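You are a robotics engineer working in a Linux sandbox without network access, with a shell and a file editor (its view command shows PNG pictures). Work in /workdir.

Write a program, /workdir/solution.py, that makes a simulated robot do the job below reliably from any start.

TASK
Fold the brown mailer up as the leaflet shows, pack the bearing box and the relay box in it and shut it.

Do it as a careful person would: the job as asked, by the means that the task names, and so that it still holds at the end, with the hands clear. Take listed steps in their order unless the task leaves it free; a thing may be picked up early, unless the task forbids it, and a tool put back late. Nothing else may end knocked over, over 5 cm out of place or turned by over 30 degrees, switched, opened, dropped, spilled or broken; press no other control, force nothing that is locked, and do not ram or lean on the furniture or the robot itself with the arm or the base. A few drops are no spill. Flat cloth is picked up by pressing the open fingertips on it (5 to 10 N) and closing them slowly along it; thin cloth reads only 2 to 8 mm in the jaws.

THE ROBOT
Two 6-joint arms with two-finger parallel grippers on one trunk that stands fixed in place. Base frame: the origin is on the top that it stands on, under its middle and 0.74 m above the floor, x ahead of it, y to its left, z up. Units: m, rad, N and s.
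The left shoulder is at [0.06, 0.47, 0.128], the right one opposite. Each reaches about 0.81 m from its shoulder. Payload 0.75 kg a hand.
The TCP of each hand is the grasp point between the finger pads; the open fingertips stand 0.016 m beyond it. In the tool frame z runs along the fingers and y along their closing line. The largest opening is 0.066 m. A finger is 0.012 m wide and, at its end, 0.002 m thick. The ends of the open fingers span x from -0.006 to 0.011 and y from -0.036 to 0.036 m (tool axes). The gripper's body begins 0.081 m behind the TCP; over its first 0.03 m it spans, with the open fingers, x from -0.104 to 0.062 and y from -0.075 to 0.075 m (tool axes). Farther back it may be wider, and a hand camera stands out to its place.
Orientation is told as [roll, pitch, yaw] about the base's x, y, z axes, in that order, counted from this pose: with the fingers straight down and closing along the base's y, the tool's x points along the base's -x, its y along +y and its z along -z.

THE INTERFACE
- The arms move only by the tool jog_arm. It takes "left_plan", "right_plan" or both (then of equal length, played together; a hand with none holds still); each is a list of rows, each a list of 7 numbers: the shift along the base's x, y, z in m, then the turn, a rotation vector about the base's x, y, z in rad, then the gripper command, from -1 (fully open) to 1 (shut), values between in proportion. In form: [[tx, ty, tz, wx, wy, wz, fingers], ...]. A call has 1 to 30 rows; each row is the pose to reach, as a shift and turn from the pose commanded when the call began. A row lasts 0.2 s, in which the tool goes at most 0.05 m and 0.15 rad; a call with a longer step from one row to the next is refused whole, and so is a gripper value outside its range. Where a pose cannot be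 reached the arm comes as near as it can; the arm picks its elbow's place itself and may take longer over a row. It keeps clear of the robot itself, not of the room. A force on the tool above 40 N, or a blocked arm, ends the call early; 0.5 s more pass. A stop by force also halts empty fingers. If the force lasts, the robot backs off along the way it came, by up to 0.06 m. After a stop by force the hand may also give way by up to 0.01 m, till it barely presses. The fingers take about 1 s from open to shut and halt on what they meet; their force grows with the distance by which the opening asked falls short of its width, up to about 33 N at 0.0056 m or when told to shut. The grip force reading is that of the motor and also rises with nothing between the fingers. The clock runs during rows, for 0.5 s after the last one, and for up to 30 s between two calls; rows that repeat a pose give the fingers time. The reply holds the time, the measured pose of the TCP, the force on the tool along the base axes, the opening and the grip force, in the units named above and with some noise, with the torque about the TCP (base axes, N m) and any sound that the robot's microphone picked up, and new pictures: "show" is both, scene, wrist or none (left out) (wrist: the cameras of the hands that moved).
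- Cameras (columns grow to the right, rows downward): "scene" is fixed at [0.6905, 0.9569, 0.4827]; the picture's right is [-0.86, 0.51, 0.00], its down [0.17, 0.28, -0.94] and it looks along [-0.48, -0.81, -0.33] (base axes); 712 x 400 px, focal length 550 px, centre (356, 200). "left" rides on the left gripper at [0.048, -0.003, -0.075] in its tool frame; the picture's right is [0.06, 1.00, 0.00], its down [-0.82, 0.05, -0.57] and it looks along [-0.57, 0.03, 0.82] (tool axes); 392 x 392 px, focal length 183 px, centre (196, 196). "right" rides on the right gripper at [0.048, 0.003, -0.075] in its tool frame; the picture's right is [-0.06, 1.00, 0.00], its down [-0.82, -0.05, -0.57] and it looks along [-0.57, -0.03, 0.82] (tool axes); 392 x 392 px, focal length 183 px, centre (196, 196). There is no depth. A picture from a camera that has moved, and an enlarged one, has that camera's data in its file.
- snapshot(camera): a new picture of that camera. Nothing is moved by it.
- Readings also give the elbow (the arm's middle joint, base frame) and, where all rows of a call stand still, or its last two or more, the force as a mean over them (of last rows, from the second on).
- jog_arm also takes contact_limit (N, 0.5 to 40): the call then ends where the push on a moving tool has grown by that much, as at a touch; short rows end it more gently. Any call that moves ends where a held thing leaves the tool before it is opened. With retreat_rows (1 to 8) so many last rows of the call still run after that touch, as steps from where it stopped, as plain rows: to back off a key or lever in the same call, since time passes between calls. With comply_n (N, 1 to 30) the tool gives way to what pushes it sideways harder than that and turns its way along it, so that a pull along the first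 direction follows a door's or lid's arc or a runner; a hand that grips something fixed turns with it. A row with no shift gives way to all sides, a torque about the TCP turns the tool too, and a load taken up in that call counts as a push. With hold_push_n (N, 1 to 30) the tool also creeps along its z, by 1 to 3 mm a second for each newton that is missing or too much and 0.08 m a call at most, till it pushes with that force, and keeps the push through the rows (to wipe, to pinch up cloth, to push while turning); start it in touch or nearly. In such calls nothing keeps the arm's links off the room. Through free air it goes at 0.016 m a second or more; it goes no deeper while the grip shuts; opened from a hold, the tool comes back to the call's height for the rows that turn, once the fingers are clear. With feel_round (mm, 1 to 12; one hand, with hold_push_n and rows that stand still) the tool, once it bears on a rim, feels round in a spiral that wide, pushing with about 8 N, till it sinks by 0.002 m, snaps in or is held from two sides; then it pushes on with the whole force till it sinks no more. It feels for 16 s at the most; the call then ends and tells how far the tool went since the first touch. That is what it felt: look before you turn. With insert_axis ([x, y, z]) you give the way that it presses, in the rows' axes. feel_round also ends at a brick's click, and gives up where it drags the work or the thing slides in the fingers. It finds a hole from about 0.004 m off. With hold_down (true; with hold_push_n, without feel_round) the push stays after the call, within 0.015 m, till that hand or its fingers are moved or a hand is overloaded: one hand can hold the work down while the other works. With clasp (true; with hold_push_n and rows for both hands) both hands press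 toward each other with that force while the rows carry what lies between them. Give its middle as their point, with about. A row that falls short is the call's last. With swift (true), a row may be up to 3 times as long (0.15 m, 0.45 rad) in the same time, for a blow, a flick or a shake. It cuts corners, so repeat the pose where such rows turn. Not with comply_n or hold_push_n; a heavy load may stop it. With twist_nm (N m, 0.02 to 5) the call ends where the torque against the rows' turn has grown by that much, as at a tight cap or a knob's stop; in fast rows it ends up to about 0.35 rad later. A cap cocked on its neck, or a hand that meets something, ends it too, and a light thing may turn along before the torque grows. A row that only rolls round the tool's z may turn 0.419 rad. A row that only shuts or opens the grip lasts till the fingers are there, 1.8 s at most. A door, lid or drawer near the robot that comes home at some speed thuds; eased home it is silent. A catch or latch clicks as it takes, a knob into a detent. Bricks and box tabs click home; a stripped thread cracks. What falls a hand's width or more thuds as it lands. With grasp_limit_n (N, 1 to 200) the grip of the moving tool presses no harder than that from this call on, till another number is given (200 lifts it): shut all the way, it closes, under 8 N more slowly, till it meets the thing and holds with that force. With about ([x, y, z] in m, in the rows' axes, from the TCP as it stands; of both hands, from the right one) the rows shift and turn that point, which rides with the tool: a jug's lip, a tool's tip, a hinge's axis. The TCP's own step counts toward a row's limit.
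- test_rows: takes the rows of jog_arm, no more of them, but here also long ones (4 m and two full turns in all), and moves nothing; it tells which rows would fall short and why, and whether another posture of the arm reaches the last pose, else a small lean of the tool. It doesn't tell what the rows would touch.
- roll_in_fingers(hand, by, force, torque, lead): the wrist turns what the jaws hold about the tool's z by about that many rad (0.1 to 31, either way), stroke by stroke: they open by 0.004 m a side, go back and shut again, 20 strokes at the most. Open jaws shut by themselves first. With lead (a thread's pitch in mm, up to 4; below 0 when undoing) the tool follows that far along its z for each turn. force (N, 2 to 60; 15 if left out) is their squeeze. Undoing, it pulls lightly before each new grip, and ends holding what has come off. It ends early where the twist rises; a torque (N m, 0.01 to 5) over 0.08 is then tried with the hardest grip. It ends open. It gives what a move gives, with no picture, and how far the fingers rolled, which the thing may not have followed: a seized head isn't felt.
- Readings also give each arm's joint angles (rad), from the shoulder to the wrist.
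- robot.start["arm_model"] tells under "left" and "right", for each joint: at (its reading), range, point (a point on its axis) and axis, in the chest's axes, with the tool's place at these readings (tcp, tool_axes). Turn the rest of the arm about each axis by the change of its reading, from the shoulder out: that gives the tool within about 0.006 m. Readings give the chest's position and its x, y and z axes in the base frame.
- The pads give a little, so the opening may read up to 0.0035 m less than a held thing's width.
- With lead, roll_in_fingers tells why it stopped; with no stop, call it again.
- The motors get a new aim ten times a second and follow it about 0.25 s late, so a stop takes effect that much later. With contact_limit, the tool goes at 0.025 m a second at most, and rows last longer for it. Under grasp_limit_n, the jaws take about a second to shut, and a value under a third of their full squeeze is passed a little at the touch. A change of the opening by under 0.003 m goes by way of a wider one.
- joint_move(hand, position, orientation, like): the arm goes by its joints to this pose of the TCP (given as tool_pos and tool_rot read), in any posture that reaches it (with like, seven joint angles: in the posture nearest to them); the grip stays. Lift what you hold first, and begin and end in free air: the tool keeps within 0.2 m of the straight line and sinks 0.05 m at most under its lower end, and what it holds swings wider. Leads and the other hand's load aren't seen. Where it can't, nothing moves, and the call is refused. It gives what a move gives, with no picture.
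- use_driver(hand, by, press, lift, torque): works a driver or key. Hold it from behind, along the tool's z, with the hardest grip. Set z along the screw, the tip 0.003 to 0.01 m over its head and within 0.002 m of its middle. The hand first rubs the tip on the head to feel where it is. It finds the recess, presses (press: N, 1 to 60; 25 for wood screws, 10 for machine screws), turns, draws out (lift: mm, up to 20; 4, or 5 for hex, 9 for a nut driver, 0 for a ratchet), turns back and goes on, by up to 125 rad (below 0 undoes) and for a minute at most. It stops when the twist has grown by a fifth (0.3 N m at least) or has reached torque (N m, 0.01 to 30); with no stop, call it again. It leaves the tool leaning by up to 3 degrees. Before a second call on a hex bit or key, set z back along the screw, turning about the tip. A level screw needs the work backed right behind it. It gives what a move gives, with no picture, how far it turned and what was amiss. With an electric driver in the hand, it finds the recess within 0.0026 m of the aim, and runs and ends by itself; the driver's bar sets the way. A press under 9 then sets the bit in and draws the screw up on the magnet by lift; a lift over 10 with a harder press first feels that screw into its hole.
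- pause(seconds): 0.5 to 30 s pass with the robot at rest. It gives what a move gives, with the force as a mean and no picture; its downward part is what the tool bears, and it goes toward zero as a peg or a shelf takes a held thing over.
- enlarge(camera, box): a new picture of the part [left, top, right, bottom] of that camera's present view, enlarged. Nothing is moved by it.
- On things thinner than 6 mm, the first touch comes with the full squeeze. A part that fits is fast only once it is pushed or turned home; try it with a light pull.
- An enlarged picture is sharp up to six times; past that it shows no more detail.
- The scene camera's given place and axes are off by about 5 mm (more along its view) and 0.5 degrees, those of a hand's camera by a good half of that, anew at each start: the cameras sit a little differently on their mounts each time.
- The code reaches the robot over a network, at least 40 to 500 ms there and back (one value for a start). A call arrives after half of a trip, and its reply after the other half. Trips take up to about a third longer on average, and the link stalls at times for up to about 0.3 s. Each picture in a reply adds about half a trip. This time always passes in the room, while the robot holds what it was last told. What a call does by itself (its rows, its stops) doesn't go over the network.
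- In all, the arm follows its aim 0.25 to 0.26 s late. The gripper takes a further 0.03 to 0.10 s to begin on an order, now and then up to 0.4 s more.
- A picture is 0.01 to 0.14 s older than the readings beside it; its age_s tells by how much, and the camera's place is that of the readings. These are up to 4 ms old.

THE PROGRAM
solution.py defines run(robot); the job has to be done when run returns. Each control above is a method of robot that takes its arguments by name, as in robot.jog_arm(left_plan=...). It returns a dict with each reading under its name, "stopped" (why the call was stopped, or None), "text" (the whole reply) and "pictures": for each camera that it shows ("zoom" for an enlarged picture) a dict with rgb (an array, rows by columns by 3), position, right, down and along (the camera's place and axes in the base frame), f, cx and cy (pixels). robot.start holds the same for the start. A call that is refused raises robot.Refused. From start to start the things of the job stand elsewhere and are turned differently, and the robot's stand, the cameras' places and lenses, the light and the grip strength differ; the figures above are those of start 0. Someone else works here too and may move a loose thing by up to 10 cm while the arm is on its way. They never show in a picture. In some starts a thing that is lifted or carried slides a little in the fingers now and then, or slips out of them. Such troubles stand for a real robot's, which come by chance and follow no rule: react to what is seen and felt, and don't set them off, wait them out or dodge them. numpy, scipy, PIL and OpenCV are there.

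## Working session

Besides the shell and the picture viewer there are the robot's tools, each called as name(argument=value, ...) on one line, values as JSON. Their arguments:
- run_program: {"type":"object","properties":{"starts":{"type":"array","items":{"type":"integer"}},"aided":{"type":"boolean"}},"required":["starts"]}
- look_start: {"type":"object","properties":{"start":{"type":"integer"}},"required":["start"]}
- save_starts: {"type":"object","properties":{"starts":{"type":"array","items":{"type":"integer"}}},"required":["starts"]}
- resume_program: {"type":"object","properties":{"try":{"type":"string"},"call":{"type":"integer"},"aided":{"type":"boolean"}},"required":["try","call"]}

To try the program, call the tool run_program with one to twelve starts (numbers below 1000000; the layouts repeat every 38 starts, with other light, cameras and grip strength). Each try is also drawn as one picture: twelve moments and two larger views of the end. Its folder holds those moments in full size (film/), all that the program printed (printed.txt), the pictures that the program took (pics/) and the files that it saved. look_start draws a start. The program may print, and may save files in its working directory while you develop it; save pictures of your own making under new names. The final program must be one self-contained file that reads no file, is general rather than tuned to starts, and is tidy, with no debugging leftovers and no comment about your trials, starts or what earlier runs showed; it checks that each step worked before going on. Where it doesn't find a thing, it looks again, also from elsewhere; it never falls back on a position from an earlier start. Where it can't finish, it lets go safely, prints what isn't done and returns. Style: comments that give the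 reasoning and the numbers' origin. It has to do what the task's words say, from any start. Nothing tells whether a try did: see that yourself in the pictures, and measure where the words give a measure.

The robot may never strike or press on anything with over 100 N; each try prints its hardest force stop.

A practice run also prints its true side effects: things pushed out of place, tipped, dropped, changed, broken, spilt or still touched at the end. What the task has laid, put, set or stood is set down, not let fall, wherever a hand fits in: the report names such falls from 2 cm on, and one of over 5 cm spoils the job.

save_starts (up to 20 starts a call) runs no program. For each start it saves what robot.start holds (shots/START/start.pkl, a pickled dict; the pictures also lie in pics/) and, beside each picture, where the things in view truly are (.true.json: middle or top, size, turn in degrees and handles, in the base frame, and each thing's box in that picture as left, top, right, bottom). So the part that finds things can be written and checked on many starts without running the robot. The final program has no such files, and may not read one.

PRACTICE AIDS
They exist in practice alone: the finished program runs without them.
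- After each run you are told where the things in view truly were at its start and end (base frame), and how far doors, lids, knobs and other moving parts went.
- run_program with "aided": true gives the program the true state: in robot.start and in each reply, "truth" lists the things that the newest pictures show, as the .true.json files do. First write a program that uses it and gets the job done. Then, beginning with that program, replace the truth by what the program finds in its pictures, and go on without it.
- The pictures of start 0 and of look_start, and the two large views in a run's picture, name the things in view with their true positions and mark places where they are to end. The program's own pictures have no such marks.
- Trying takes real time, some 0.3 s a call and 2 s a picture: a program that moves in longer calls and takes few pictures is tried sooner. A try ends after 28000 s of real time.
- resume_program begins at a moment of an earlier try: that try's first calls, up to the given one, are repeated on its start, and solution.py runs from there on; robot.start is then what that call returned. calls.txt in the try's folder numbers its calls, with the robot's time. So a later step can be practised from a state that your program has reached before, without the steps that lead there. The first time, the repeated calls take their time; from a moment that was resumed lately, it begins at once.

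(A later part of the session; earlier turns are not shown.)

```bash
cd /workdir && sed -n 1,370p src/p4_job.py
```

```text
# ------------------------------------------------------------------- the job

class Crease(namedtuple("Crease", "panel x y along_x along_y length")):
    """A point on a crease of the flat blank, the way out to the panel's edge, and how far that is."""

    def goal(self, out, z, lean, gap, finger, push_out=0, push_up=0):
        x, y = self.along_x, self.along_y
        return Goal(self.x + out * x, self.y + out * y, z, 90 * x, lean * x, lean * y, gap, finger,
                    (push_out * x, push_out * y, push_up))


FRONT = Crease("front", 45, -54, 0, -1, 59.5)
BACK_EAR = Crease("back ear", 90, 79, 1, 0, 50.8)
INNER = Crease("inner", 159.1, 0, 1, 0, 58.4)
WALL_TOP = Goal(89.5, -8, 63, 90, 44, gap=0)
PIVOT = (0, 52, 0)              # middle of the smallest circle round the flat blank
BERTH = 33                      # each box's place, to either side of the tray's middle
PICK_SPOT = (240, 20)           # beside the tray, where a hand can turn freely


def part_way(start, end, share):
    """A pose of the blank between two others, turning about its pivot."""
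    yaw = yaw_of(start) + share * wrap(yaw_of(end) - yaw_of(start))
    pivot = carry(start, PIVOT) * (1 - share) + carry(end, PIVOT) * share
    return on_table(*(pivot - carry(on_table(0, 0, yaw), PIVOT))[:2], yaw)


def front_grip(angle, gap, x, height, out=0, **more):
    """Jaws astride the front wall when that is folded by angle."""
    return Goal(x, -54 - height * cos(angle), HALF_CARD + height * sin(angle), 0, out, angle - 90, gap, **more)


class Job(Rig):
    def __init__(self, robot):
        super().__init__(robot)
        self.seen = {}              # for each small box, the hand on its side and its last place
        self.first_x = None         # how far ahead the blank was found

    @property
    def safe_x(self):
        """The table may end 120 mm past the blank's middle; this keeps the whole floor on it."""
        return min(BENCH[0, 3], self.first_x + 60)

    def moved(self, arm, goal, frame):
        """A goal for a mailer that lay at frame, told in the present mailer's frame."""
        return arm.goal_of(arm.pose_of(goal, frame), self.mailer.frame, **goal._asdict())

    # ---- the small boxes

    @staticmethod
    def on_box(arm, item, place):
        """Shut fingertips on a box on the table, the gripper's long side away from the lid."""
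        # Near the shoulder the hand leans away from it, or the gripper would meet the arm's base.
        away = lifted(place) - arm.points[0] * (1, 1, 0)
        lean = np.clip((260 - norm(away)) / 3, 0, 42) * unit(away) @ BENCH[:3, :3]
        x, y, _ = carry(inverse(BENCH), lifted(place)) + lean / 4
        return Goal(x * arm.side, y, item.size[2] + 2, -90 if y > 60 else 90, lean[0] * arm.side, lean[1], 0)

    def sight(self, arm, item, goal):
        """Look for a box from this goal. The hand goes there high up and wide of the lid."""
        def zone(spots):
            return (abs(spots - (170, 310 * arm.side)) < (290, 210)).all(-1)

        last, way = self.here(arm, BENCH), []
        if norm((goal.place - last.place)[:2]) > 40 or abs(goal.spin - last.spin) > 30:
            way = [last.but(z=max(last.z, 100))] + [g.but(x=max(g.x, 230), z=125) for g in (last, goal)]
        self.go({arm: way + [goal]}, 150, dwell=1, trim=0.7, frame=BENCH)
        return find_item(self.hand_view(arm), item, zone)

    def find(self, item):
        """Spot a box from afar, then measure it from close above, where the hand stays."""
        first, place = self.seen[item]
        lookouts = (Goal(230, -20, 130, -90, -12), Goal(230, 100, 130, -90, -15),
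                    Goal(250, -110, 150, -90, -15), Goal(210, 20, 150))
        for arm in (first, self.other(first)):
            for lookout in (None, *lookouts):
                if lookout:
                    found = self.sight(arm, item, lookout)
                    place = found and found.place
                for _ in range(3):
                    if place is not None:
                        found = self.sight(arm, item, self.on_box(arm, item, place).by(z=45, gap=OPEN))
                        if found and found.misfit < SHARP and norm(found.place - place) < 30:
                            self.seen[item] = arm, found.place
                            return arm, found
                        place = found and found.place
                place = None
        raise Failed("the %s was not found" % item.name)

    def slide(self, arm, route, frame):
        """Slide a box under a fingertip: the pad grips its top better than the ground does."""
        self.press({arm: route[0]}, (0, 0, -9), frame)
        for start, end in zip(route, route[1:]):
            drag = 3 * unit(end.place - start.place) - 9 * Z_AXIS
            self.go({arm: [start.toward(end, share).but(spin=route[0].spin, push=drag)
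                           for share in (0.2, 1)]}, 60, dwell=1, frame=frame)
        self.lift([arm], 40, frame)

    def shift(self, arm, item, places):
        self.slide(arm, [self.on_box(arm, item, place) for place in places], BENCH)
        self.seen[item] = arm, places[-1]

    def clear_way(self, target):
        """Slide aside any box that lies where the blank or the fingers will pass."""
        frames = [part_way(self.mailer.frame, target, share) for share in np.linspace(0, 1, 30)]
        frames += [on_table(x, 0, 90) for x in np.linspace(min(200, target[0, 3]), 335, 8)]
        free = np.ones((1200, 1200), np.uint8)      # mm, with the base's origin in the middle
        for frame in frames:
            for outline in Mailer(frame).outlines():
                cv2.fillPoly(free, [np.int32(outline[:, 1::-1] + 600)], 0)
        room = cv2.distanceTransform(free, cv2.DIST_L2, 5)
        for item, side in zip(ITEMS, (-1, 1)):
            self.seen[item] = self.left if side * self.mailer.frame[1, 0] > 0 else self.right, None
            for _ in range(5):
                arm, (_, place, _) = self.find(item)
                if room[tuple(np.int32(place + 600))] > 46:     # half a diagonal and 10 mm
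                    break
                spots = grid(np.arange(min(place[0], self.first_x - 70), max(place[0], self.first_x + 90), 5),
                             arm.side * np.arange(170, 390, 5))
                lack = np.maximum(0, 64 - room[tuple(np.int32(spots + 600).T)])
                lack += np.maximum(0, 170 - norm(spots - arm.points[0, :2]))
                self.shift(arm, item, [place, spots[np.argmin(norm(spots - place) + 10 * lack)]])
            else:
                raise Failed("the %s lies in the way" % item.name)
            self.go({arm: [arm.goal.but(z=110), Goal(230, 0, 125, arm.goal.spin)]}, 150, frame=BENCH)
            self.stand_back([arm])

    def pack(self):
        side = self.seen[ITEMS[0]][0].side
        for item, x in zip(ITEMS, (BERTH * side, -BERTH * side)):
            for _ in range(8):
                arm = self.pick(item)
                if arm:
                    self.put_in(arm, item, x * arm.side)
                    if self.settle(arm, item, x * arm.side):
                        break
            else:
                raise Failed("the %s is not packed" % item.name)

    def pick(self, item):
        """Bring a box beside the tray and grip it across its width; gives the hand, or None."""
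        arm, found = self.find(item)
        spot = carry(BENCH, (PICK_SPOT[0] * arm.side, PICK_SPOT[1], 0))[:2]
        if norm(found.place - spot) > 30:
            # A box that lies behind the lid's wing goes outward first.
            corner = [(found.place[0], spot[1])] if abs(found.place[1]) < abs(spot[1]) - 15 else []
            self.shift(arm, item, [found.place, *corner, spot])
            return None
        period = 90 if item.size[0] == item.size[1] else 180

        def grasp(sighting, spin):
            x, y, _ = carry(inverse(BENCH), lifted(sighting.place))
            return Goal(x * arm.side, y, 3, spin + wrap((sighting.yaw - 90) * arm.side - spin, period))

        goal = grasp(found, 90)
        again = self.sight(arm, item, goal.by(z=40))
        if not again or again.misfit > SHARP or norm(again.place - found.place) > 15:
            return None
        goal = grasp(again, goal.spin)
        self.go({arm: [goal.by(z=22), goal, goal.but(gap=0)]}, 60, dwell=3, frame=BENCH)
        if self.holds(arm, item):
            return arm
        self.go({arm: [self.here(arm, BENCH, gap=OPEN), goal.by(z=60)]}, frame=BENCH)
        return None

    @staticmethod
    def holds(arm, item):
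        return -5 < arm.width - item.size[1] < 3

    def put_in(self, arm, item, x):
        """Carry the box low, lift it just over the wall and set it down in its half of the tray."""
        down = Goal(x, 0, 5, 90, gap=0)
        self.go({arm: [self.here(arm).by(z=14), Goal(215, -5, 17, 90, gap=0), Goal(160, -5, 17, 90, gap=0)]},
                trim=0.7)
        if self.holds(arm, item):
            self.go({arm: [down.but(x=145, y=-5, z=80), down.but(y=-5, z=80), down.but(z=25)]}, trim=0.7)
        if self.holds(arm, item):
            self.go({arm: down}, 25)
        release = self.here(arm, gap=item.size[1] + 9)
        self.go({arm: release}, dwell=2)
        self.go({arm: [release.by(z=20), release.but(y=-6, z=95)]})

    def settle(self, arm, item, x):
        """Look into the tray and nudge the box clear of where wings and flap go; False if not there."""
        def local(spots):
            return carry(inverse(self.mailer.frame), lifted(spots))[..., :2] * (arm.side, 1)

        above, berth = Goal(x, -6, 95, 90), np.array([x, 3])
        for last in (False, False, True):
            self.go({arm: [arm.goal.but(z=95), above]}, dwell=1)
            self.look([arm], move=False)
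            found = find_item(self.views[0], item, lambda spots: (abs(local(spots)) < (88, 56)).all(-1), 3)
            if last or not found or norm(local(found.place) - berth) < 7:
                break
            place = local(found.place)
            top = Goal(*np.clip(place, (-55, -22), (55, 28)), item.size[2] + 3, 90, 0, -15, 0)
            self.slide(arm, [top, top.by(*(berth - place))], self.mailer.frame)
        self.go({arm: above.but(x=160, y=-30, z=130)})
        self.stand_back([arm])
        return bool(found)

    # ---- the blank

    def fetch_blank(self):
        self.first_x = self.mailer.frame[0, 3]
        # Never toward the leaflet, which stands just behind the flap.
        target = on_table(max(self.safe_x, self.first_x + 5), 0, 90)
        self.clear_way(target)
        self.square_blank(target)

    def square_blank(self, target):
        """Turn and drag the flat blank to target with two fingertips, 45 degrees a stroke."""
        solid = cv2.erode(np.uint8(CHART >= 0), np.ones((25, 25)))
        spots = lifted(np.argwhere(solid[::4, ::4])[:, ::-1] * 4 - 300)
        for _ in range(10):
            self.look(self.arms)
            start = self.mailer.frame
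            angle = abs(wrap(yaw_of(start) - 90))
            if angle < 3 and norm((start - target)[:2, 3]) < 7:
                return
            frames = [part_way(start, target, share) for share in np.linspace(0, 1 / (angle // 46 + 1), 7)]
            routes = {}
            for arm in self.arms:
                wanted = carry(frames[3], PIVOT) + (45, 125 * arm.side, 0)
                spot = spots[np.argmin(norm((carry(frames[3], spots) - wanted) * (1, 1.5, 1)))]
                routes[arm] = [Goal(*carry(inverse(BENCH) @ frame, spot)[:2] * (arm.side, 1), 4, 90, 10, gap=0)
                               for frame in frames]
            self.drag(routes, (0, 0, -11), frames[-1])
        raise Failed("the blank could not be brought between the arms")

    def drag(self, routes, push, end):
        self.press({arm: route[0] for arm, route in routes.items()}, push, BENCH)
        plans = {}
        for arm, route in routes.items():
            way = route[-1].place - route[0].place
            friction = 3 * way / max(norm(way), 10)
            plans[arm] = [goal.but(z=arm.goal.z, push=friction + push) for goal in route[1:]]
        self.go(plans, 50, dwell=1, frame=BENCH)
        self.lift(self.arms, 30, BENCH)
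        self.mailer.frame = end

    def pinch_up(self, arm, crease, free, force=13, squeeze=7):
        """Raise a flat panel's edge by some 15 degrees, so that a finger fits under it.

        One fingertip presses just inside the crease, the other closes lightly on
        the edge, and the hand rolls about the first.
        """
        name = crease.panel + ("" if crease is FRONT else arm.mark)
        for margin in (3, 2, 4, 1, 5, 3):
            self.press({arm: crease.goal(crease.length + margin - OPEN, 4, 2.3, OPEN, -1)}, (0, 0, -20))
            out = (arm.goal.x - crease.x) * crease.along_x + (arm.goal.y - crease.y) * crease.along_y
            z, gap = arm.goal.z, 46
            self.go({arm: crease.goal(out, z, 2.3, gap, (margin - OPEN) / gap, -2, -20)},
                    dwell=3, grasp_limit_n=squeeze)
            self.go({arm: [crease.goal(out, z, 2.3 - 42.3 * share, gap, (margin + 4 * share - OPEN) / gap,
                                       2 * share - 2, (20 - force) * share - 20)
                           for share in np.linspace(0, 1, 12)[1:]]})
            self.go({arm: arm.goal.but(gap=OPEN, finger=-1)}, grasp_limit_n=200)
            self.lift([arm], 50)
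            if self.look(free, {name: (-3, 15, 36)})[name] > 9:
                return
        raise Failed("the %s would not come up" % crease.panel)

    def fold_front(self):
        """Fold the front wall to 147 degrees and hold it there: it then stands at about 88."""
        arm, holder = self.left, self.right
        self.pinch_up(arm, FRONT, self.arms, force=20, squeeze=10)
        if self.mailer.frame[0, 3] < BENCH[0, 3] - 7:
            self.square_blank(BENCH)
        for _ in range(4):
            angle = self.mailer.angles["front"]
            if angle < 50:
                self.scoop_front(arm, holder, angle)
            else:
                self.go({arm: front_grip(angle, 30, 32, 90)}, trim=0.7)
                self.go({arm: [front_grip(angle, gap, 32, 40) for gap in (30, 0)]}, dwell=2)
            # The ears come down on the side walls and bend back, which takes 25 N.
            self.go({arm: [front_grip(a, 0, 32, 40) for a in np.linspace(max(angle, 70), 138, 8)]
                     + [front_grip(143, 0, 32, 40, push=(0, 0, -10)),
                        front_grip(146, 0, 32, 40, push=(0, 0, -14))]}, dwell=3)
            self.wait(20)
            self.go({arm: [front_grip(140, 0, 32, 40, push=(0, 0, -3))]
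                     + [front_grip(a, 0, 32, 40) for a in np.linspace(135, 90, 6)]
                     + [front_grip(90, 30, 32, 40), front_grip(90, 30, 32, 90)]})
            ears = {"front ear" + mark: (-36, -12, 9) for mark in "+-"}
            if self.look(self.arms, {"front": (0, 87, 105), **ears})["front"] > 81:
                return
        raise Failed("the front wall does not stand")

    def scoop_front(self, arm, holder, angle):
        """Lift the front wall to 60 degrees on one finger and close the jaws on it."""
        crease, lean = FRONT._replace(x=32), 30
        depth = (crease.length * sin(angle) - 5) / cos(lean)

        def under(a, share=1):
            push = share * (140 / crease.length * sin(a) + 1.2 * cos(a))    # the crease takes 140 N mm
            return crease.goal(crease.length * cos(a) + HALF_CARD - depth * sin(lean),
                               crease.length * sin(a) + HALF_CARD - depth * cos(lean),
                               lean, 36, 1, -push).but(out=20)

        def against_holder(goals, **options):
            self.go({arm: goals, holder: [holder.goal.but(push=(0, -goal.push[1], -20)) for goal in goals]},
                    250, **options)

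        first = under(angle, 0)
        self.go({arm: Goal(80, -100, 70, 0, 22, -10, 40), holder: Goal(60, 28, 60, 90, 20, gap=0)})
        self.press({holder: Goal(60, 28, 4, 90, 20, gap=0)}, (0, 0, -20))
        self.go({arm: first.by(y=-14, z=30)}, trim=0.7)
        self.go({arm: first.by(y=-14)})
        against_holder([first.by(y=-6), first, under(angle, 0.5)] + [under(a) for a in np.linspace(angle, 60, 7)]
                       + [front_grip(60, gap, 32, 40, 20, finger=0.85, push=(0, 2.5, 0)) for gap in (30, 20)])
        against_holder([front_grip(60, 10, 32, 40, 20, finger=0.6, push=(0, 1, 0)),
                        front_grip(60, 0, 32, 40, 20)], dwell=3)
        self.lift([holder], 30)
        self.go({holder: Goal(170, 15, 100, 90, 10, gap=0)})

    def fold_ears(self, arm):
        holder = self.other(arm)
        self.go({holder: Goal(135, 15, 90, 90, 10, gap=0)})
        self.press({holder: Goal(125, 15, 4, 90, 10, gap=0)}, (0, 0, -20))
        self.look([arm])
        for crease in (INNER, BACK_EAR):
            self.go({arm: crease.goal(crease.length - 50, 90, 0, OPEN, -1)})
            self.pinch_up(arm, crease, [arm])
        for name, fold in (("back ear", self.fold_back_ear), ("front ear", self.fold_front_ear)):
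            for _ in range(3):
                fold(arm, self.mailer.angles[name + arm.mark])
                if self.look([arm], {name + arm.mark: (-18, 90, 111)})[name + arm.mark] > 80:
                    break
            else:
                raise Failed("a %s does not stand square" % name)
        self.lift([holder], 80)
        self.stand_back([holder])

    def fold_back_ear(self, arm, angle):
        """One finger lifts the ear, pushes it over and presses it flat: it then stands at 93."""
        ear, lean = BACK_EAR, 20
        depth = min(ear.length * sin(angle) - 5, 13) / cos(lean)

        def at(a, lift=0, press=0):
            tilt = np.interp(a, [90, 140], [lean, 12])
            if a <= 90 - lean:
                return ear.goal(ear.length * cos(a) + HALF_CARD - depth * sin(lean),
                                ear.length * sin(a) + HALF_CARD - depth * cos(lean), tilt, 40, 1, -lift * cos(a))
            reach = ear.length - max(depth, 12)
            return ear.goal(reach * cos(a) + HALF_CARD * sin(a), HALF_CARD + reach * sin(a) - HALF_CARD * cos(a),
                            tilt, 40, 1, -press * sin(a), press * cos(a))

        self.go({arm: [at(angle).by(x=25, z=75), at(angle).by(x=12, z=30)]}, trim=0.7)
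        self.go({arm: at(angle).by(x=12)})
        self.go({arm: [at(a, lift=2.5) for a in np.linspace(min(angle, 70), 70, 6)]
                 + [at(a) for a in np.linspace(70, 172, 8)[1:]] + [at(172, press=5)]}, 40, dwell=4)
        self.go({arm: [at(a) for a in np.linspace(172, 86, 5)] + [at(86).by(x=8), at(86).by(x=8, z=50)]})

    def fold_front_ear(self, arm, angle):
        """Grip the upright ear and swing it to 160 degrees for 10 s: it then stands at 88."""
        wall = self.mailer.angles["front"]

        def at(a, gap, height=34, reach=40):
            return Goal(90 + reach * cos(a), -54 - height * cos(wall) + reach * sin(a) * sin(wall),
                        HALF_CARD + height * sin(wall) + reach * sin(a) * cos(wall),
                        a, 12 * cos(a), 12 * sin(a) + wall - 90, gap)

        self.go({arm: at(angle, 30, 80)}, trim=0.7)
        self.go({arm: [at(angle, 30), at(angle, 0)]}, dwell=2)
        self.go({arm: [at(a, 0) for a in np.linspace(angle, 162, 26)]})
        self.wait(10)
        self.go({arm: [at(a, 0) for a in np.linspace(155, 90, 10)] + [at(90, 30), at(90, 30, 90)]})
```

```bash
cd /workdir && sed -n 371,700p src/p4_job.py
```

```text
    def raise_back(self):
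        """Raise back wall and lid by the right ear, and leave the right hand clamping it.

        The flap lies under the mast, so the left hand first pulls the blank out by
        its front wall, and brings it back while the lid rises.
        """
        puller, lifter = self.left, self.right
        wall = self.look(self.arms)["front"]

        def on_ear(angle, back, gap, above=0, **more):
            return Goal(90, 54 + 36 * cos(angle) - 26 * sin(angle) + above * sin(back),
                        HALF_CARD + 36 * sin(angle) + 26 * cos(angle) + above * cos(back), 90, 0, back, gap, **more)

        self.go({puller: front_grip(wall, 30, 45, 85, 28)}, trim=0.7)
        self.go({puller: [front_grip(wall, gap, 45, 34, 28) for gap in (30, 0)]}, dwell=2)
        far = on_table(327, 0, 90)
        self.go({puller: self.moved(puller, puller.goal.by(z=1), far), lifter: self.moved(lifter, HOME.but(y=50), far)},
                50, dwell=1)
        self.mailer.frame = far
        self.look([lifter], move=False)
        if self.mailer.frame[0, 3] < 315:
            raise Failed("the blank did not come out from under the mast")
        self.go({lifter: [Goal(120, 70, 100, 90, 5, 15, 30), on_ear(0, 30, 30, 45)]}, trim=0.7)
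        self.go({lifter: [on_ear(0, 30, 30), on_ear(0, 30, 0)]}, dwell=2)
        plans = {puller: [], lifter: []}
        for angle in np.arange(2, 90.1, 1.5):
            frame = on_table(max(self.safe_x - 10, np.interp(angle, [30, 45, 80], [327, 290, 170])), 0, 90)
            force = 4 * sin(angle + 35)
            plans[lifter].append(self.moved(lifter, on_ear(angle, 30 - angle / 1.5, 0, push=(0, -force, 0)), frame))
            plans[puller].append(self.moved(puller, front_grip(88, 0, 45, 34, 28, push=(0, force, -3)), frame))
        self.go(plans)
        self.mailer.frame = on_table(*(frame[:2, 3] + (puller.actual - puller.aim)[:2, 3]), 90)
        self.go({lifter: on_ear(92, -30, 0, push=(0, -3, -15)), puller: self.here(puller, push=(0, 3, -3))}, 25)
        self.go({lifter: self.here(lifter, push=(0, 0, -15)), puller: self.here(puller, push=NO_PUSH)})
        self.go({puller: [puller.goal.but(gap=36), puller.goal.by(x=20, z=50, gap=36)]})
        if self.look([puller], {"back": (30, 90, 96), "lid": (-24, 0, 12)})["back"] < 82:
            raise Failed("the back wall is not up")

    def raise_side(self, arm):
        """Lift the side flap by its raised edge until the outer wall stands; it sinks back to 50."""
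        for _ in range(3):
            edge = carry(inverse(self.mailer.frame) @ self.mailer.panel_frames()[NAMES.index("inner" + arm.mark)],
                         (217.5 * arm.side, 0, 0))
            x, z, lean, depth = abs(edge[0]) - 93.3, edge[2] - HALF_CARD, 14, min(13, edge[2] - 5)
            radius, first = np.hypot(x, z), np.degrees(np.arctan2(z, x))

            def at(angle, shorter, push=0):
                return Goal(93.3 + (radius - shorter) * cos(angle) + HALF_CARD - depth * sin(lean), -5,
                            HALF_CARD + (radius - shorter) * sin(angle) - depth * cos(lean),
                            90, lean, max(-22, -angle / 2), 40, 1, (-push * cos(angle), 0, 0))

            self.go({arm: [Goal(190, -5, 100, 60, gap=40), at(first, 0).by(x=12, z=30)]}, trim=0.7)
            self.go({arm: at(first, 0).by(x=12)})
            self.go({arm: [at(angle, min(7, (angle - first) / 2.5), 2) for angle in np.linspace(first, 105, 11)]},
                    40, dwell=15)
            self.go({arm: [at(angle, 5) for angle in (95, 85, 75, 65)] + [at(60, -30)]})
            if self.look([arm], {"outer" + arm.mark: (0, 51, 72), "inner" + arm.mark: (0, 21, 51)})["outer" + arm.mark] > 35:
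                return
        raise Failed("a side wall would not come up")

    def ease_back(self):
        """Let the clamped back wall out to 86 degrees: past 90 its corner blocks the wall's top."""
        arm = self.right
        for _ in range(4):
            excess = np.clip(self.mailer.angles["back"] - 86, -7, 7)
            if abs(excess) < 2:
                return
            goal = self.here(arm, push=(0, 0, -8))
            x, y, z = carry(hinge(np.array([0, 54, HALF_CARD]), -X_AXIS * np.radians(excess)), goal.place)
            self.go({arm: goal.but(y=y, z=z, back=goal.back + excess)}, 10, dwell=2)
            self.look([self.left], {"back": (78, 87, 96)})

    def roll_side(self, arm):
        """Roll the inner wall over the ears, squeeze the double wall and slide its tabs home."""
        def at(x, z, lean, gap=None, push=NO_PUSH):
            return Goal(x, 10, z, 90, lean, -15, gap or 97 - x, -1, push)

        clicks = self.clicks
        self.go({arm: [at(170, 135, 15, 32), at(180, 125, 20, 32), at(175, 78, 20, 32)]}, trim=0.6)
        self.go({arm: [at(150, 74, 25, 32), at(95, 72, 25, 32)]}, 50)
        # Pressing close to the fold bends the wall top's crease before the inner wall's.
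        self.go({arm: [at(*place, 32, (-1, 0, -4)) for place in
                       ((87, 72, 20), (83, 69, 15), (81, 64, 10), (80, 60, 10), (78, 54, 5))]}, 12, dwell=2)
        self.go({arm: [at(x, z, 0, 32, (0, 0, -2)) for x, z in ((74, 35), (72, 22))]}, 30, dwell=1)
        self.go({arm: [at(76, 21, 0), at(84, 21, 0)]}, 15, dwell=2)
        squeeze = Goal(90, 10, 21, 90, 0, -15, 0)
        self.go({arm: squeeze}, dwell=4)
        self.go({arm: squeeze.but(z=12, push=(0, 0, -12))}, 10, dwell=4, grasp_limit_n=8)
        self.go({arm: self.here(arm, push=NO_PUSH, gap=26)})
        self.go({arm: [arm.goal, squeeze.but(x=88, y=3, z=85, gap=26)]}, grasp_limit_n=200)
        wall = [name + arm.mark for name in ("outer", "top", "inner", "front ear", "back ear")]
        self.mailer = self.mailer.folded(dict.fromkeys(wall, 90))
        if self.clicks >= clicks + 2:
            self.look([arm])
            return
        angles = self.look([arm], dict(zip(wall, ((45, 90, 93), (0, 87, 93), (0, 93, 120)))))
        if angles[wall[0]] < 85 or angles[wall[1]] + angles[wall[2]] < 172:
            raise Failed("the tabs of a side wall are not in their slots")

    def left_side(self):
        self.ease_back()
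        self.raise_side(self.left)
        self.look([self.left], {"back": (78, 87, 96)}, move=False)
        self.ease_back()
        self.roll_side(self.left)

    def right_side(self):
        arm = self.right
        self.hold(self.left)
        eased = self.here(arm, push=NO_PUSH)
        self.go({arm: [eased, eased.but(gap=20), eased.by(y=-25, z=60, gap=20)]})
        self.look([arm], {"back": (72, 84, 93)})
        self.raise_side(arm)
        self.roll_side(arm)
        self.let_go(self.left)

    def hold(self, arm):
        """Hold the tray by a wall's top, leaning well out of the lid's way."""
        self.go({arm: WALL_TOP.by(x=30, z=45, out=30)})
        self.press({arm: WALL_TOP}, (-4.5, 0, -18))

    def let_go(self, arm):
        self.lift([arm], 20)
        self.stand_back([arm])

    def square_tray(self):
        target, grip = on_table(self.safe_x, 0, 90), WALL_TOP.but(out=25)
        self.look(self.arms)
        for _ in range(3):
            start = self.mailer.frame
            if abs(yaw_of(start) - 90) < 6 and norm((start - target)[:2, 3] * (1, 0.6)) < 12:
                return
            self.go({arm: grip.by(x=30, z=45) for arm in self.arms})
            frames = [part_way(start, target, share) for share in np.linspace(0, 1, 5)]
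            self.drag({arm: [arm.goal_of(arm.pose_of(grip, frame), BENCH, gap=0, finger=0)
                             for frame in frames] for arm in self.arms}, (-3, 0, -10), target)
            self.look(self.arms)

    # ---- the lid

    def on_lid(self, slope, x, up, inward, **more):
        """A goal that lies up the lid from its hinge and inward of its middle layer."""
        back = self.mailer.angles["back"]
        return Goal(x, 54 + 59 * cos(back) - up * cos(slope) - inward * sin(slope),
                    HALF_CARD + 59 * sin(back) + up * sin(slope) - inward * cos(slope), **more)

    def fold_wing(self, arm):
        """A wing only enters the tray if it stands at 90 or more, so it is pinched flat on the lid."""
        name = "wing" + arm.mark
        self.hold(self.other(arm))
        self.look([arm])
        for _ in range(5):
            if self.mailer.angles[name] < 35:
                self.crease_wing(arm, self.mailer.angles[name])
                likely = 54
            else:
                likely = 96 if self.pinch_wing(arm) else 66
            lid = self.mailer.angles["lid"]
            if self.look([arm], {"lid": (lid - 15, lid, lid + 15), name: (-9, likely, 111)})[name] > 88 and likely > 90:
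                return
        raise Failed("a lid wing does not stand square")

    def crease_wing(self, arm, angle):
        slope, lean = self.mailer.lid_slope, 28

        def at(a, gap, above=0):
            reach = 32 + above * sin(lean)
            axes = Rotation.from_euler("XZY", [90 - slope, -a, lean], True).as_matrix()
            return self.on_lid(slope, 82.3 + reach * cos(a), 70 + above * cos(lean), reach * sin(a),
                               gap=gap, **leaning(axes))

        self.go({arm: [at(angle, 36, 45).by(x=40, y=-30), at(angle, 36, 45)]}, trim=0.7)
        self.go({arm: [at(angle, 36), at(angle, 0)]}, dwell=2)
        self.go({arm: [at(a, 0) for a in np.linspace(angle, 100, 11)]}, dwell=12)
        self.go({arm: [at(a, 0) for a in range(90, 49, -10)] + [at(50, 24), at(50, 24, 50)]})

    def pinch_wing(self, arm):
        slope = self.mailer.lid_slope

        def at(x, out, gap=42, inward=-5):
            return self.on_lid(slope, x, 70, inward, out=out, back=slope - 90, gap=gap, finger=-1)

        # At more than 40 degrees the hand would line up with the forearm, where the wrist flips.
        self.go({arm: [Goal(160, 20, 130, out=10, gap=44), at(135, 12)]}, trim=0.7)
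        self.go({arm: [at(110, 20), at(85, 30), at(62, 37, 36), at(48, 40, 26)]}, 25)
        self.go({arm: at(50, 40, 0, 1.5)}, dwell=8)
        flat = arm.width < 12
        self.go({arm: [at(52, 40), at(85, 30), at(135, 12), Goal(160, 30, 130, out=10, gap=44)]}, 75)
        return flat

    def fold_wings(self):
        self.fold_wing(self.right)
        self.let_go(self.left)
        self.look(self.arms)
        self.fold_wing(self.left)

    def fold_flap(self):
        """Fold the flap only to 55 degrees for good: its spring is what keeps the lid shut."""
        arm = self.left
        for _ in range(3):
            start, angle = self.mailer.lid_slope, self.mailer.angles["flap"]

            def at(a, gap, reach=36):
                slope = start + 0.15 * (a - angle)
                return self.on_lid(slope, 35, 105 + reach * cos(a), reach * sin(a),
                                   out=25, back=slope - a - 90, gap=gap)

            self.go({arm: [at(angle, 36, 80).by(x=120, y=-30), at(angle, 36, 80)]}, trim=0.7)
            self.go({arm: [at(angle, 36), at(angle, 0)]}, dwell=2)
            self.go({arm: [at(a, 0) for a in np.linspace(angle, 110, 12)]}, dwell=20)
            self.go({arm: [at(a, 0) for a in range(100, 59, -10)]
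                     + [at(60, 24), at(60, 24, 80), at(60, 24, 80).by(x=130, y=-20)]})
            lid = self.mailer.angles["lid"]
            if self.look([arm], {"lid": (lid - 21, lid, lid + 21), "flap": (-9, 57, 81)})["flap"] > 42:
                return
        raise Failed("the tuck flap is not folded")

    def lower_lid(self):
        """Bring the lid down so that the wings enter; held there, it stays half shut."""
        arm = self.left

        def at(slope, inward=-4, push=0):
            return self.on_lid(slope, 25, 93, inward, out=15, back=np.interp(slope, [40, 100], [0, 12]), gap=0,
                               push=(0, -push * sin(slope), -push * cos(slope)))

        start = self.mailer.lid_slope
        self.go({arm: [at(start, -30).by(x=125), at(start, -26)]}, trim=0.7)
        for end in (65, 55, 15):
            self.go({arm: [at(slope, push=1.5) for slope in np.linspace(start, end, 6)]}, 40)
            start = end
            if self.here(arm).y > arm.goal.y + 11:
                raise Failed("a wing does not enter the tray")
        self.wait(10)
        self.go({arm: [at(30), at(50), at(55, -20)]}, 50)
        self.go({arm: arm.goal.by(x=110)})
        self.look([arm], {"back": (81, 87, 93), "lid": (15, 45, 75), "flap": (30, 57, 81)})

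    def tuck(self):
        """The front fingertip bends the flap in behind the wall, the rear one takes over on the lid."""
        arm = self.left

        def on_flap(slope, angle, above=0, push=0):
            return self.on_lid(slope, 25, 105 + 32 * cos(angle) + (2 + above) * sin(angle),
                               32 * sin(angle) - (2 + above) * cos(angle), out=12, back=-38, gap=42, finger=1,
                               push=(0, push * sin(angle - slope), -push * cos(angle - slope)))

        def on_top(slope, back, gap, push):
            return self.on_lid(slope, 25, 74, -2, out=12, back=back, gap=gap, finger=-1, push=(0, 0, -push))

        for most in (114, 118, 122):
            slope, angle = self.mailer.lid_slope, self.mailer.angles["flap"]
            self.go({arm: [on_flap(slope, angle, 40).by(x=110), on_flap(slope, angle, 30),
                           on_flap(slope, angle, 12)]}, trim=0.7)
            self.go({arm: [on_flap(slope + (37 - slope) * share ** 0.5, angle + (most - angle) * share,
                                   push=4 * share) for share in np.linspace(0, 1, 6)]
                     + [on_flap(s, most - (37 - s) / 2, push=3.3) for s in (30, 21)]}, 20, dwell=1)
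            self.go({arm: [on_top(20, -36, 46, 2), on_top(19, -30, 60, 2)]}, 10, dwell=2)
            self.go({arm: [on_top(18, 0, 60, 2), on_top(10, 8, 40, 3), on_top(0, 8, 40, 8)]}, 20, dwell=15)
            self.lift([arm], 90)
            self.look([arm], {"front": (81, 84, 93), "lid": (30, 96, 102), "back": (81, 84, 93),
                              "flap": (21, 84, 99)})
            if self.mailer.lid_slope < 22:
                self.let_go(self.right)
                return
        raise Failed("the flap is not tucked in")

    def press_shut(self):
        """Press the lid home and stand back and front wall upright, which tightens the flap."""
        presser, pusher = self.left, self.right
        self.look(self.arms)
        for force in (5, 6, 7):
            beside = Goal(45, -76, 48, 90, 28, -25, 0)
            self.go({presser: Goal(20, -15, 115, 90, 28, gap=0), pusher: beside.by(z=45)}, trim=0.7)
            self.press({presser: Goal(20, -15, 61, 90, 28, gap=0)}, (0, 0, -23))
            self.go({presser: presser.goal.by(y=-6, push=(0, -force - 1, -23))}, 10, dwell=4)
            self.go({presser: self.here(presser, push=(0, -3, -23)), pusher: beside})
            self.go({pusher: [beside.but(y=-62), beside.but(y=-57, push=(0, force - 1, 0))]}, 15, dwell=8)
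            self.go({presser: self.here(presser, push=(0, 0, -15)), pusher: beside}, 30)
            self.lift(self.arms, 50)
            angles = self.look(self.arms, {"front": (81, 90, 93), "back": (81, 90, 93), "lid": (30, 93, 102)})
            if self.mailer.lid_slope < 2.5 and min(angles["front"], angles["back"]) > 86:
                return
        if self.mailer.lid_slope > 4:
            raise Failed("the lid does not stay shut")

    def withdraw(self):
        """Let go of everything and take the hands up and away."""
        eased = {arm: self.here(arm, BENCH, push=NO_PUSH) for arm in self.arms}
        self.go({arm: [goal, goal.but(gap=min(OPEN, arm.width + 20))] for arm, goal in eased.items()},
                frame=BENCH, grasp_limit_n=200)
        self.go({arm: [arm.goal.but(z=max(arm.goal.z, 130)), HOME.by(x=20, z=40)] for arm in self.arms},
                frame=BENCH)

    def steps(self):
        return [
            ("find the blank", self.calibrate),
            ("bring it between the arms", self.fetch_blank),
            ("fold the front wall", self.fold_front),
            ("fold the left ears", lambda: self.fold_ears(self.left)),
            ("fold the right ears", lambda: self.fold_ears(self.right)),
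            ("raise the back wall", self.raise_back),
            ("roll the left side wall", self.left_side),
            ("roll the right side wall", self.right_side),
            ("set the tray straight", self.square_tray),
            ("pack the boxes", self.pack),
            ("fold the wings", self.fold_wings),
            ("fold the tuck flap", self.fold_flap),
            ("lower the lid", self.lower_lid),
            ("tuck the flap in", self.tuck),
            ("press the mailer shut", self.press_shut),
        ]


def run(robot):
    job = Job(robot)
    steps = job.steps()
    try:
        while steps:
            steps[0][1]()
            steps.pop(0)
        print("The mailer is folded, packed and shut.")
    except (Failed, robot.Refused) as trouble:
        print("Stopped: %s. Not done: %s." % (trouble, "; ".join(name for name, _ in steps)))
    job.withdraw()
```

```bash
cd /workdir && ls runs/067_start0 | head -30; for s in 0 9; do echo "## $s"; sed -n '/== 13/,$p' runs/067_start$s/log.txt | cut -c1-230; done
```

```text
calls.txt
film
film.png
item_026.pkl
item_028.pkl
item_032.pkl
item_034.pkl
item_286.pkl
item_294.pkl
item_296.pkl
item_305.pkl
item_309.pkl
item_317.pkl
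item_319.pkl
item_328.pkl
log.txt
look_040.pkl
look_049.pkl
look_061.pkl
look_072.pkl
look_089.pkl
look_097.pkl
look_108.pkl
look_119.pkl
look_127.pkl
look_135.pkl
look_145.pkl
look_156.pkl
look_167.pkl
look_175.pkl
## 0
== 13 tuck the flap in
403 tuck:1478 +[ 24 -52 150] e[-1  2  4] F[-1 -2  6] w42 | 
404 tuck:1480 +[ 24 -43  69] e[-1  7  3] F[-2 -3  6] w42 | lid=76 flap=100
405 tuck:1483 +[22 -9 91] e[-3  7  4] F[-12  -6   7] w59 | front=83 flap=88 dM(0 -4 -3) t0
406 tuck:1484 +[ 27 -20  61] e[ 2  1 -2] F[ 0  1 14] w40 | lid=99 flap=79
407 tuck:1485/lift:764 +[ 28 -20 147] e[ 1  0 -4] F[ 1  0 -7] w40 | back=83
408 look:790/stand_back:783 +[162 -14 126] e[ 0  0 -4] F[-11  -6   2] w66 | 
look 410 q0.52 0s M(209 -3 86) front=83 lid=98 back=84 flap=76 err(-0.9 1.2 -0.6) top-:87/80 inner-:93/100 top+:87/83
411 let_go:1349/lift:764 -[89 -7 82] e[ 0  2 -1] F[-1 -1 -8] w0 | 
412 let_go:1350/stand_back:783 -[156 -22 133] e[ 0 -1  3] F[ 6  3 -4] w66 | 
413 wait:675 | 
== 14 press the mailer shut
414 look:790/stand_back:783 +[164   0 129] e[ 0  0 -1] F[ 1  2 -8] w66 -[156 -19 129] e[ 0  1 -1] F[ 0 -1  6] w66 | 
look 417 q0.45 0s M(210 -3 87)  err(-0.4 0.2 -0.4) top-:87/80 inner-:93/100 top+:87/83
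418 press_shut:1499 +[ 20 -17 117] e[ 0 -2  2] F[10  6 -2] w0 -[ 45 -75  94] e[0 1 1] F[8 8 0] w0 | 
419 press_shut:1500/press:756 +[ 19 -16  73] e[-1 -1  4] F[-1 -1  5] w0 | 
420 press_shut:1500/press:757 +[ 20 -14  60] e[ 0  1 -1] F[-7 -6 15] w0 | 
421 press_shut:1500/press:759 +[ 21 -14  60] e[0 1 0] F[-6 -4 26] w0 | 
422 press_shut:1501 +[ 21 -15  59] e[ 1  6 -1] F[ 7 13 26] w0 | 
423 press_shut:1502 +[ 23 -15  60] e[2 0 0] F[-15  -6  20] w0 -[ 46 -78  49] e[ 1 -2  1] F[-1  0  4] w0 |  dM(2 -1 -0) t0
424 press_shut:1503 -[ 47 -58  45] e[ 2 -1 -3] F[ -9 -15  -3] w0 | front=91 dM(1 2 -2) t0
425 press_shut:1504 +[ 24 -13  59] e[1 1 0] F[-12  -6  13] w0 -[ 45 -77  48] e[ 0 -1  0] F[8 8 1] w0 | 
426 press_shut:1505/lift:764 +[ 27 -13 104] e[ 3  0 -5] F[-1  0 -8] w0 -[ 45 -78  94] e[ 0 -1 -5] F[-2 -1 -8] w0 | 
427 look:790/stand_back:783 +[164   1 124] e[ 1  1 -6] F[-11  -7   0] w66 -[157 -21 128] e[ 1 -2 -2] F[-10  -6  -1] w66 | 
look 430 q0.45 1s M(208 1 85) front=91 back=83 lid=99 err(-0.5 -0.6 0.4) top-:87/80 inner-:93/100 top+:87/83 flap:75/79
431 press_shut:1499 +[ 21 -14 115] e[1 1 0] F[10  6  0] w0 -[ 44 -75  95] e[-1  1  2] F[ 9  7 -1] w0 | 
432 press_shut:1500/press:756 +[ 22 -15  71] e[2 0 2] F[-2 -1  5] w0 | 
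433 press_shut:1500/press:757 +[ 20 -16  60] e[ 0 -1 -1] F[-1 -1 12] w0 | 
434 press_shut:1500/press:759 +[ 20 -15  60] e[0 0 0] F[-1  1 25] w0 | 
435 press_shut:1501 +[ 23 -25  59] e[ 3 -3  0] F[ 8 13 25] w0 |  dM(4 -9 1) t0
436 press_shut:1502 +[ 23 -25  60] e[0 0 0] F[ 0  6 26] w0 -[ 45 -76  48] e[0 0 0] F[-1 -1  4] w0 | 
437 press_shut:1503 -[ 49 -68  46] e[  4 -11  -2] F[ -9 -18  -5] w0 |  dM(-0 2 -1) t0
438 press_shut:1504 +[ 22 -22  59] e[0 2 0] F[-5 -5 20] w0 -[ 45 -76  48] e[0 0 0] F[8 7 1] w0 |  dM(-0 2 -1) t0
439 press_shut:1505/lift:764 +[ 20 -22 106] e[-2  1 -4] F[ 0  0 -8] w0 -[ 47 -76  94] e[ 2  0 -3] F[-2  0 -7] w0 | 
440 look:790/stand_back:783 +[158  -1 127] e[-1 -2 -3] F[-10  -8  -1] w66 -[162 -26 127] e[ 2  0 -3] F[-8 -5 -1] w66 | 
look 443 q0.45 1s M(214 3 84) front=91 back=84 lid=98 err(-1.1 0.2 -0.2) top-:88/80 inner-:93/100 top+:87/83 flap:75/80
444 press_shut:1499 +[ 18 -15 116] e[-2  0  1] F[11  6 -1] w0 -[ 45 -75  95] e[0 1 2] F[9 8 0] w0 | 
445 press_shut:1500/press:756 +[ 17 -16  70] e[-3 -1  1] F[-2 -2  5] w0 | 
446 press_shut:1500/press:757 +[ 21 -15  60] e[ 1  0 -1] F[-2 -2 10] w0 | 
447 press_shut:1500/press:759 +[ 21 -14  59] e[ 0  1 -1] F[-15  -9  23] w0 | 
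448 press_shut:1501 +[ 29 -31  59] e[  8 -11   0] F[ 5 12 24] w0 |  dM(7 -18 1) t0
449 press_shut:1502 +[ 30 -31  59] e[1 0 0] F[-7  0 22] w0 -[ 43 -79  58] e[-2 -3 10] F[ 1 -2 15] w0 | 
450 press_shut:1503 -[ 45 -69  62] e[  0 -12  14] F[ -6 -17   7] w0 |  dM(2 1 0) t0
451 press_shut:1504 +[ 34 -29  60] e[3 2 0] F[-10  -6  12] w0 -[ 39 -75  59] e[-6  1 11] F[6 7 8] w0 |  dM(3 2 -1) t0
452 press_shut:1505/lift:764 +[ 38 -28 105] e[ 4  1 -5] F[ 0 -1 -7] w0 -[ 37 -77 107] e[-2 -2 -2] F[ 0 -1 -8] w0 | 
453 look:790/stand_back:783 +[160  11 127] e[ 3  0 -3] F[-10  -8   0] w66 -[162 -23 129] e[ 1  0 -1] F[-10  -6  -1] w66 | 
look 456 q0.44 1s M(229 14 84) front=90 back=83 lid=99 err(-0.0 -0.1 0.1) top-:88/80 inner-:94/100 top+:87/83
look 456 q0.45 1s M(229 13 84) front=90 back=83 lid=99 err(-0.5 0.0 0.1) top-:88/80 inner-:94/100 top+:87/83
457 wait:675 | 
458 withdraw:1515 +[148  25 126] e[ 0  0 -1] F[-9 -8  2] w66 -[174  -7 127] e[ 0  1 -1] F[-10  -6   1] w66 | 
459 withdraw:1517 +[168  26 168] e[ 3  0 -2] F[-1  0 -7] w66 -[190 -10 167] e[-3  1 -3] F[-1 -1 -6] w66 | 
## 9
== 13 tuck the flap in
421 tuck:1478 +[ 23 -54 150] e[-2  1  4] F[-1 -2  5] w42 | 
422 tuck:1480 +[ 22 -41  68] e[-3 10  1] F[-1 -3  6] w42 | lid=74 flap=103
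423 tuck:1483 +[21 -7 91] e[-4 10  4] F[-11  -6   8] w58 | front=84 lid=76 flap=90 dM(1 -5 -4) t0
424 tuck:1484 +[ 28 -20  61] e[ 3  1 -2] F[-2  0 17] w40 | lid=98 flap=80
425 tuck:1485/lift:764 +[ 28 -19 146] e[ 0  1 -5] F[-1 -1 -6] w40 | back=84
426 look:790/stand_back:783 +[163 -14 125] e[-1 -2 -5] F[-9 -8  1] w66 | 
look 428 q0.52 0s M(210 -3 85) front=84 lid=97 back=85 flap=80 err(-0.7 -0.1 -0.6) inner+:91/88 inner-:93/99 top-:86/80
429 let_go:1349/lift:764 -[89 -4 84] e[-1  3  0] F[-1  0 -5] w0 | 
430 let_go:1350/stand_back:783 -[156 -20 132] e[0 2 2] F[ 7  4 -4] w66 | 
431 wait:675 | 
== 14 press the mailer shut
432 look:790/stand_back:783 +[163   3 128] e[ 0  0 -2] F[ 0 -1 -8] w66 -[155 -21 130] e[-1  1  0] F[ 9  5 -2] w66 | 
look 435 q0.53 0s M(211 -2 85)  err(-0.2 -0.8 -0.5) inner-:93/99 top-:86/80
436 press_shut:1499 +[ 19 -13 119] e[-1  2  4] F[10  5  0] w0 -[ 44 -76  95] e[-1  0  2] F[ 9  7 -1] w0 | 
437 press_shut:1500/press:756 +[ 20 -16  69] e[ 0 -1  0] F[-1 -1  6] w0 | 
438 press_shut:1500/press:757 +[ 20 -15  60] e[ 0  0 -1] F[-4 -3 13] w0 | 
439 press_shut:1500/press:759 +[ 21 -15  60] e[1 0 0] F[-10  -6  27] w0 | 
440 press_shut:1501 +[ 20 -16  60] e[0 5 0] F[ 3 13 26] w0 | 
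441 press_shut:1502 +[ 22 -17  60] e[1 0 0] F[-9  0 17] w0 -[ 46 -77  50] e[ 1 -1  2] F[-1 -2  5] w0 | flap=82
442 press_shut:1503 -[ 48 -59  46] e[ 3 -2 -2] F[-10 -15  -3] w0 | front=91 dM(2 1 -2) t0
443 press_shut:1504 +[ 23 -15  60] e[1 2 0] F[-10  -5  14] w0 -[ 45 -77  49] e[ 0 -1  1] F[8 9 0] w0 | 
444 press_shut:1505/lift:764 +[ 23 -14 107] e[-1  1 -3] F[-2  0 -8] w0 -[ 46 -78  96] e[ 0 -2 -3] F[-1  1 -8] w0 | 
445 look:790/stand_back:783 +[163   5 127] e[ 0  1 -3] F[-10  -6  -1] w66 -[157 -21 128] e[ 1  0 -2] F[-10  -5   0] w66 | 
look 448 q0.57 0s M(210 0 85) front=91 back=85 lid=97 err(-0.4 -0.3 -0.4) inner-:93/99 top-:86/80
449 press_shut:1499 +[ 20 -16 115] e[ 0 -1  0] F[10  4 -1] w0 -[ 45 -76  94] e[0 0 1] F[ 9  8 -2] w0 | 
450 press_shut:1500/press:756 +[ 21 -16  71] e[ 1 -1  2] F[-1 -2  5] w0 | 
451 press_shut:1500/press:757 +[ 21 -14  60] e[ 1  1 -1] F[-2 -2 11] w0 | 
452 press_shut:1500/press:759 +[ 22 -13  60] e[1 1 0] F[-8 -6 20] w0 | flap=80 dM(2 0 0) t0
453 press_shut:1501 +[ 22 -18  60] e[1 1 0] F[ 2 12 25] w0 | back=89 lid=93 flap=86
454 press_shut:1502 +[ 25 -19  60] e[3 0 0] F[-14  -4  18] w0 -[ 43 -76  49] e[-2  0  1] F[-2 -1  5] w0 |  dM(2 0 0) t0
455 press_shut:1503 -[ 45 -55  46] e[ 0  2 -2] F[ -7 -12  -5] w0 |  dM(3 4 -2) t0
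456 press_shut:1504 +[ 27 -12  60] e[1 4 0] F[-10  -6  14] w0 -[ 46 -78  49] e[ 1 -2  1] F[9 8 1] w0 | back=86 lid=96 flap=83
457 press_shut:1505/lift:764 +[ 26 -12 107] e[-1  0 -3] F[ 0 -1 -7] w0 -[ 46 -79  96] e[ 0 -1 -3] F[ 1  0 -8] w0 | 
458 look:790/stand_back:783 +[159   6 127] e[ 0  2 -3] F[-10  -7  -1] w66 -[160 -26 129] e[ 1  0 -1] F[-9 -5  0] w66 | 
look 461 q0.54 1s M(205 7 82) front=94 back=87 lid=95 err(-0.5 0.1 -0.6) inner-:93/99 top-:87/80
462 wait:675 | 
463 withdraw:1515 +[154   8 126] e[ 0  0 -1] F[-5 -6  2] w66 -[164 -38 127] e[-1 -1 -1] F[-10  -5   2] w66 | 
464 withdraw:1517 +[171   8 169] e[-2  0 -1] F[-1  0 -7] w66 -[184 -40 169] e[ 0 -1 -1] F[-1  0 -7] w66 | 
```

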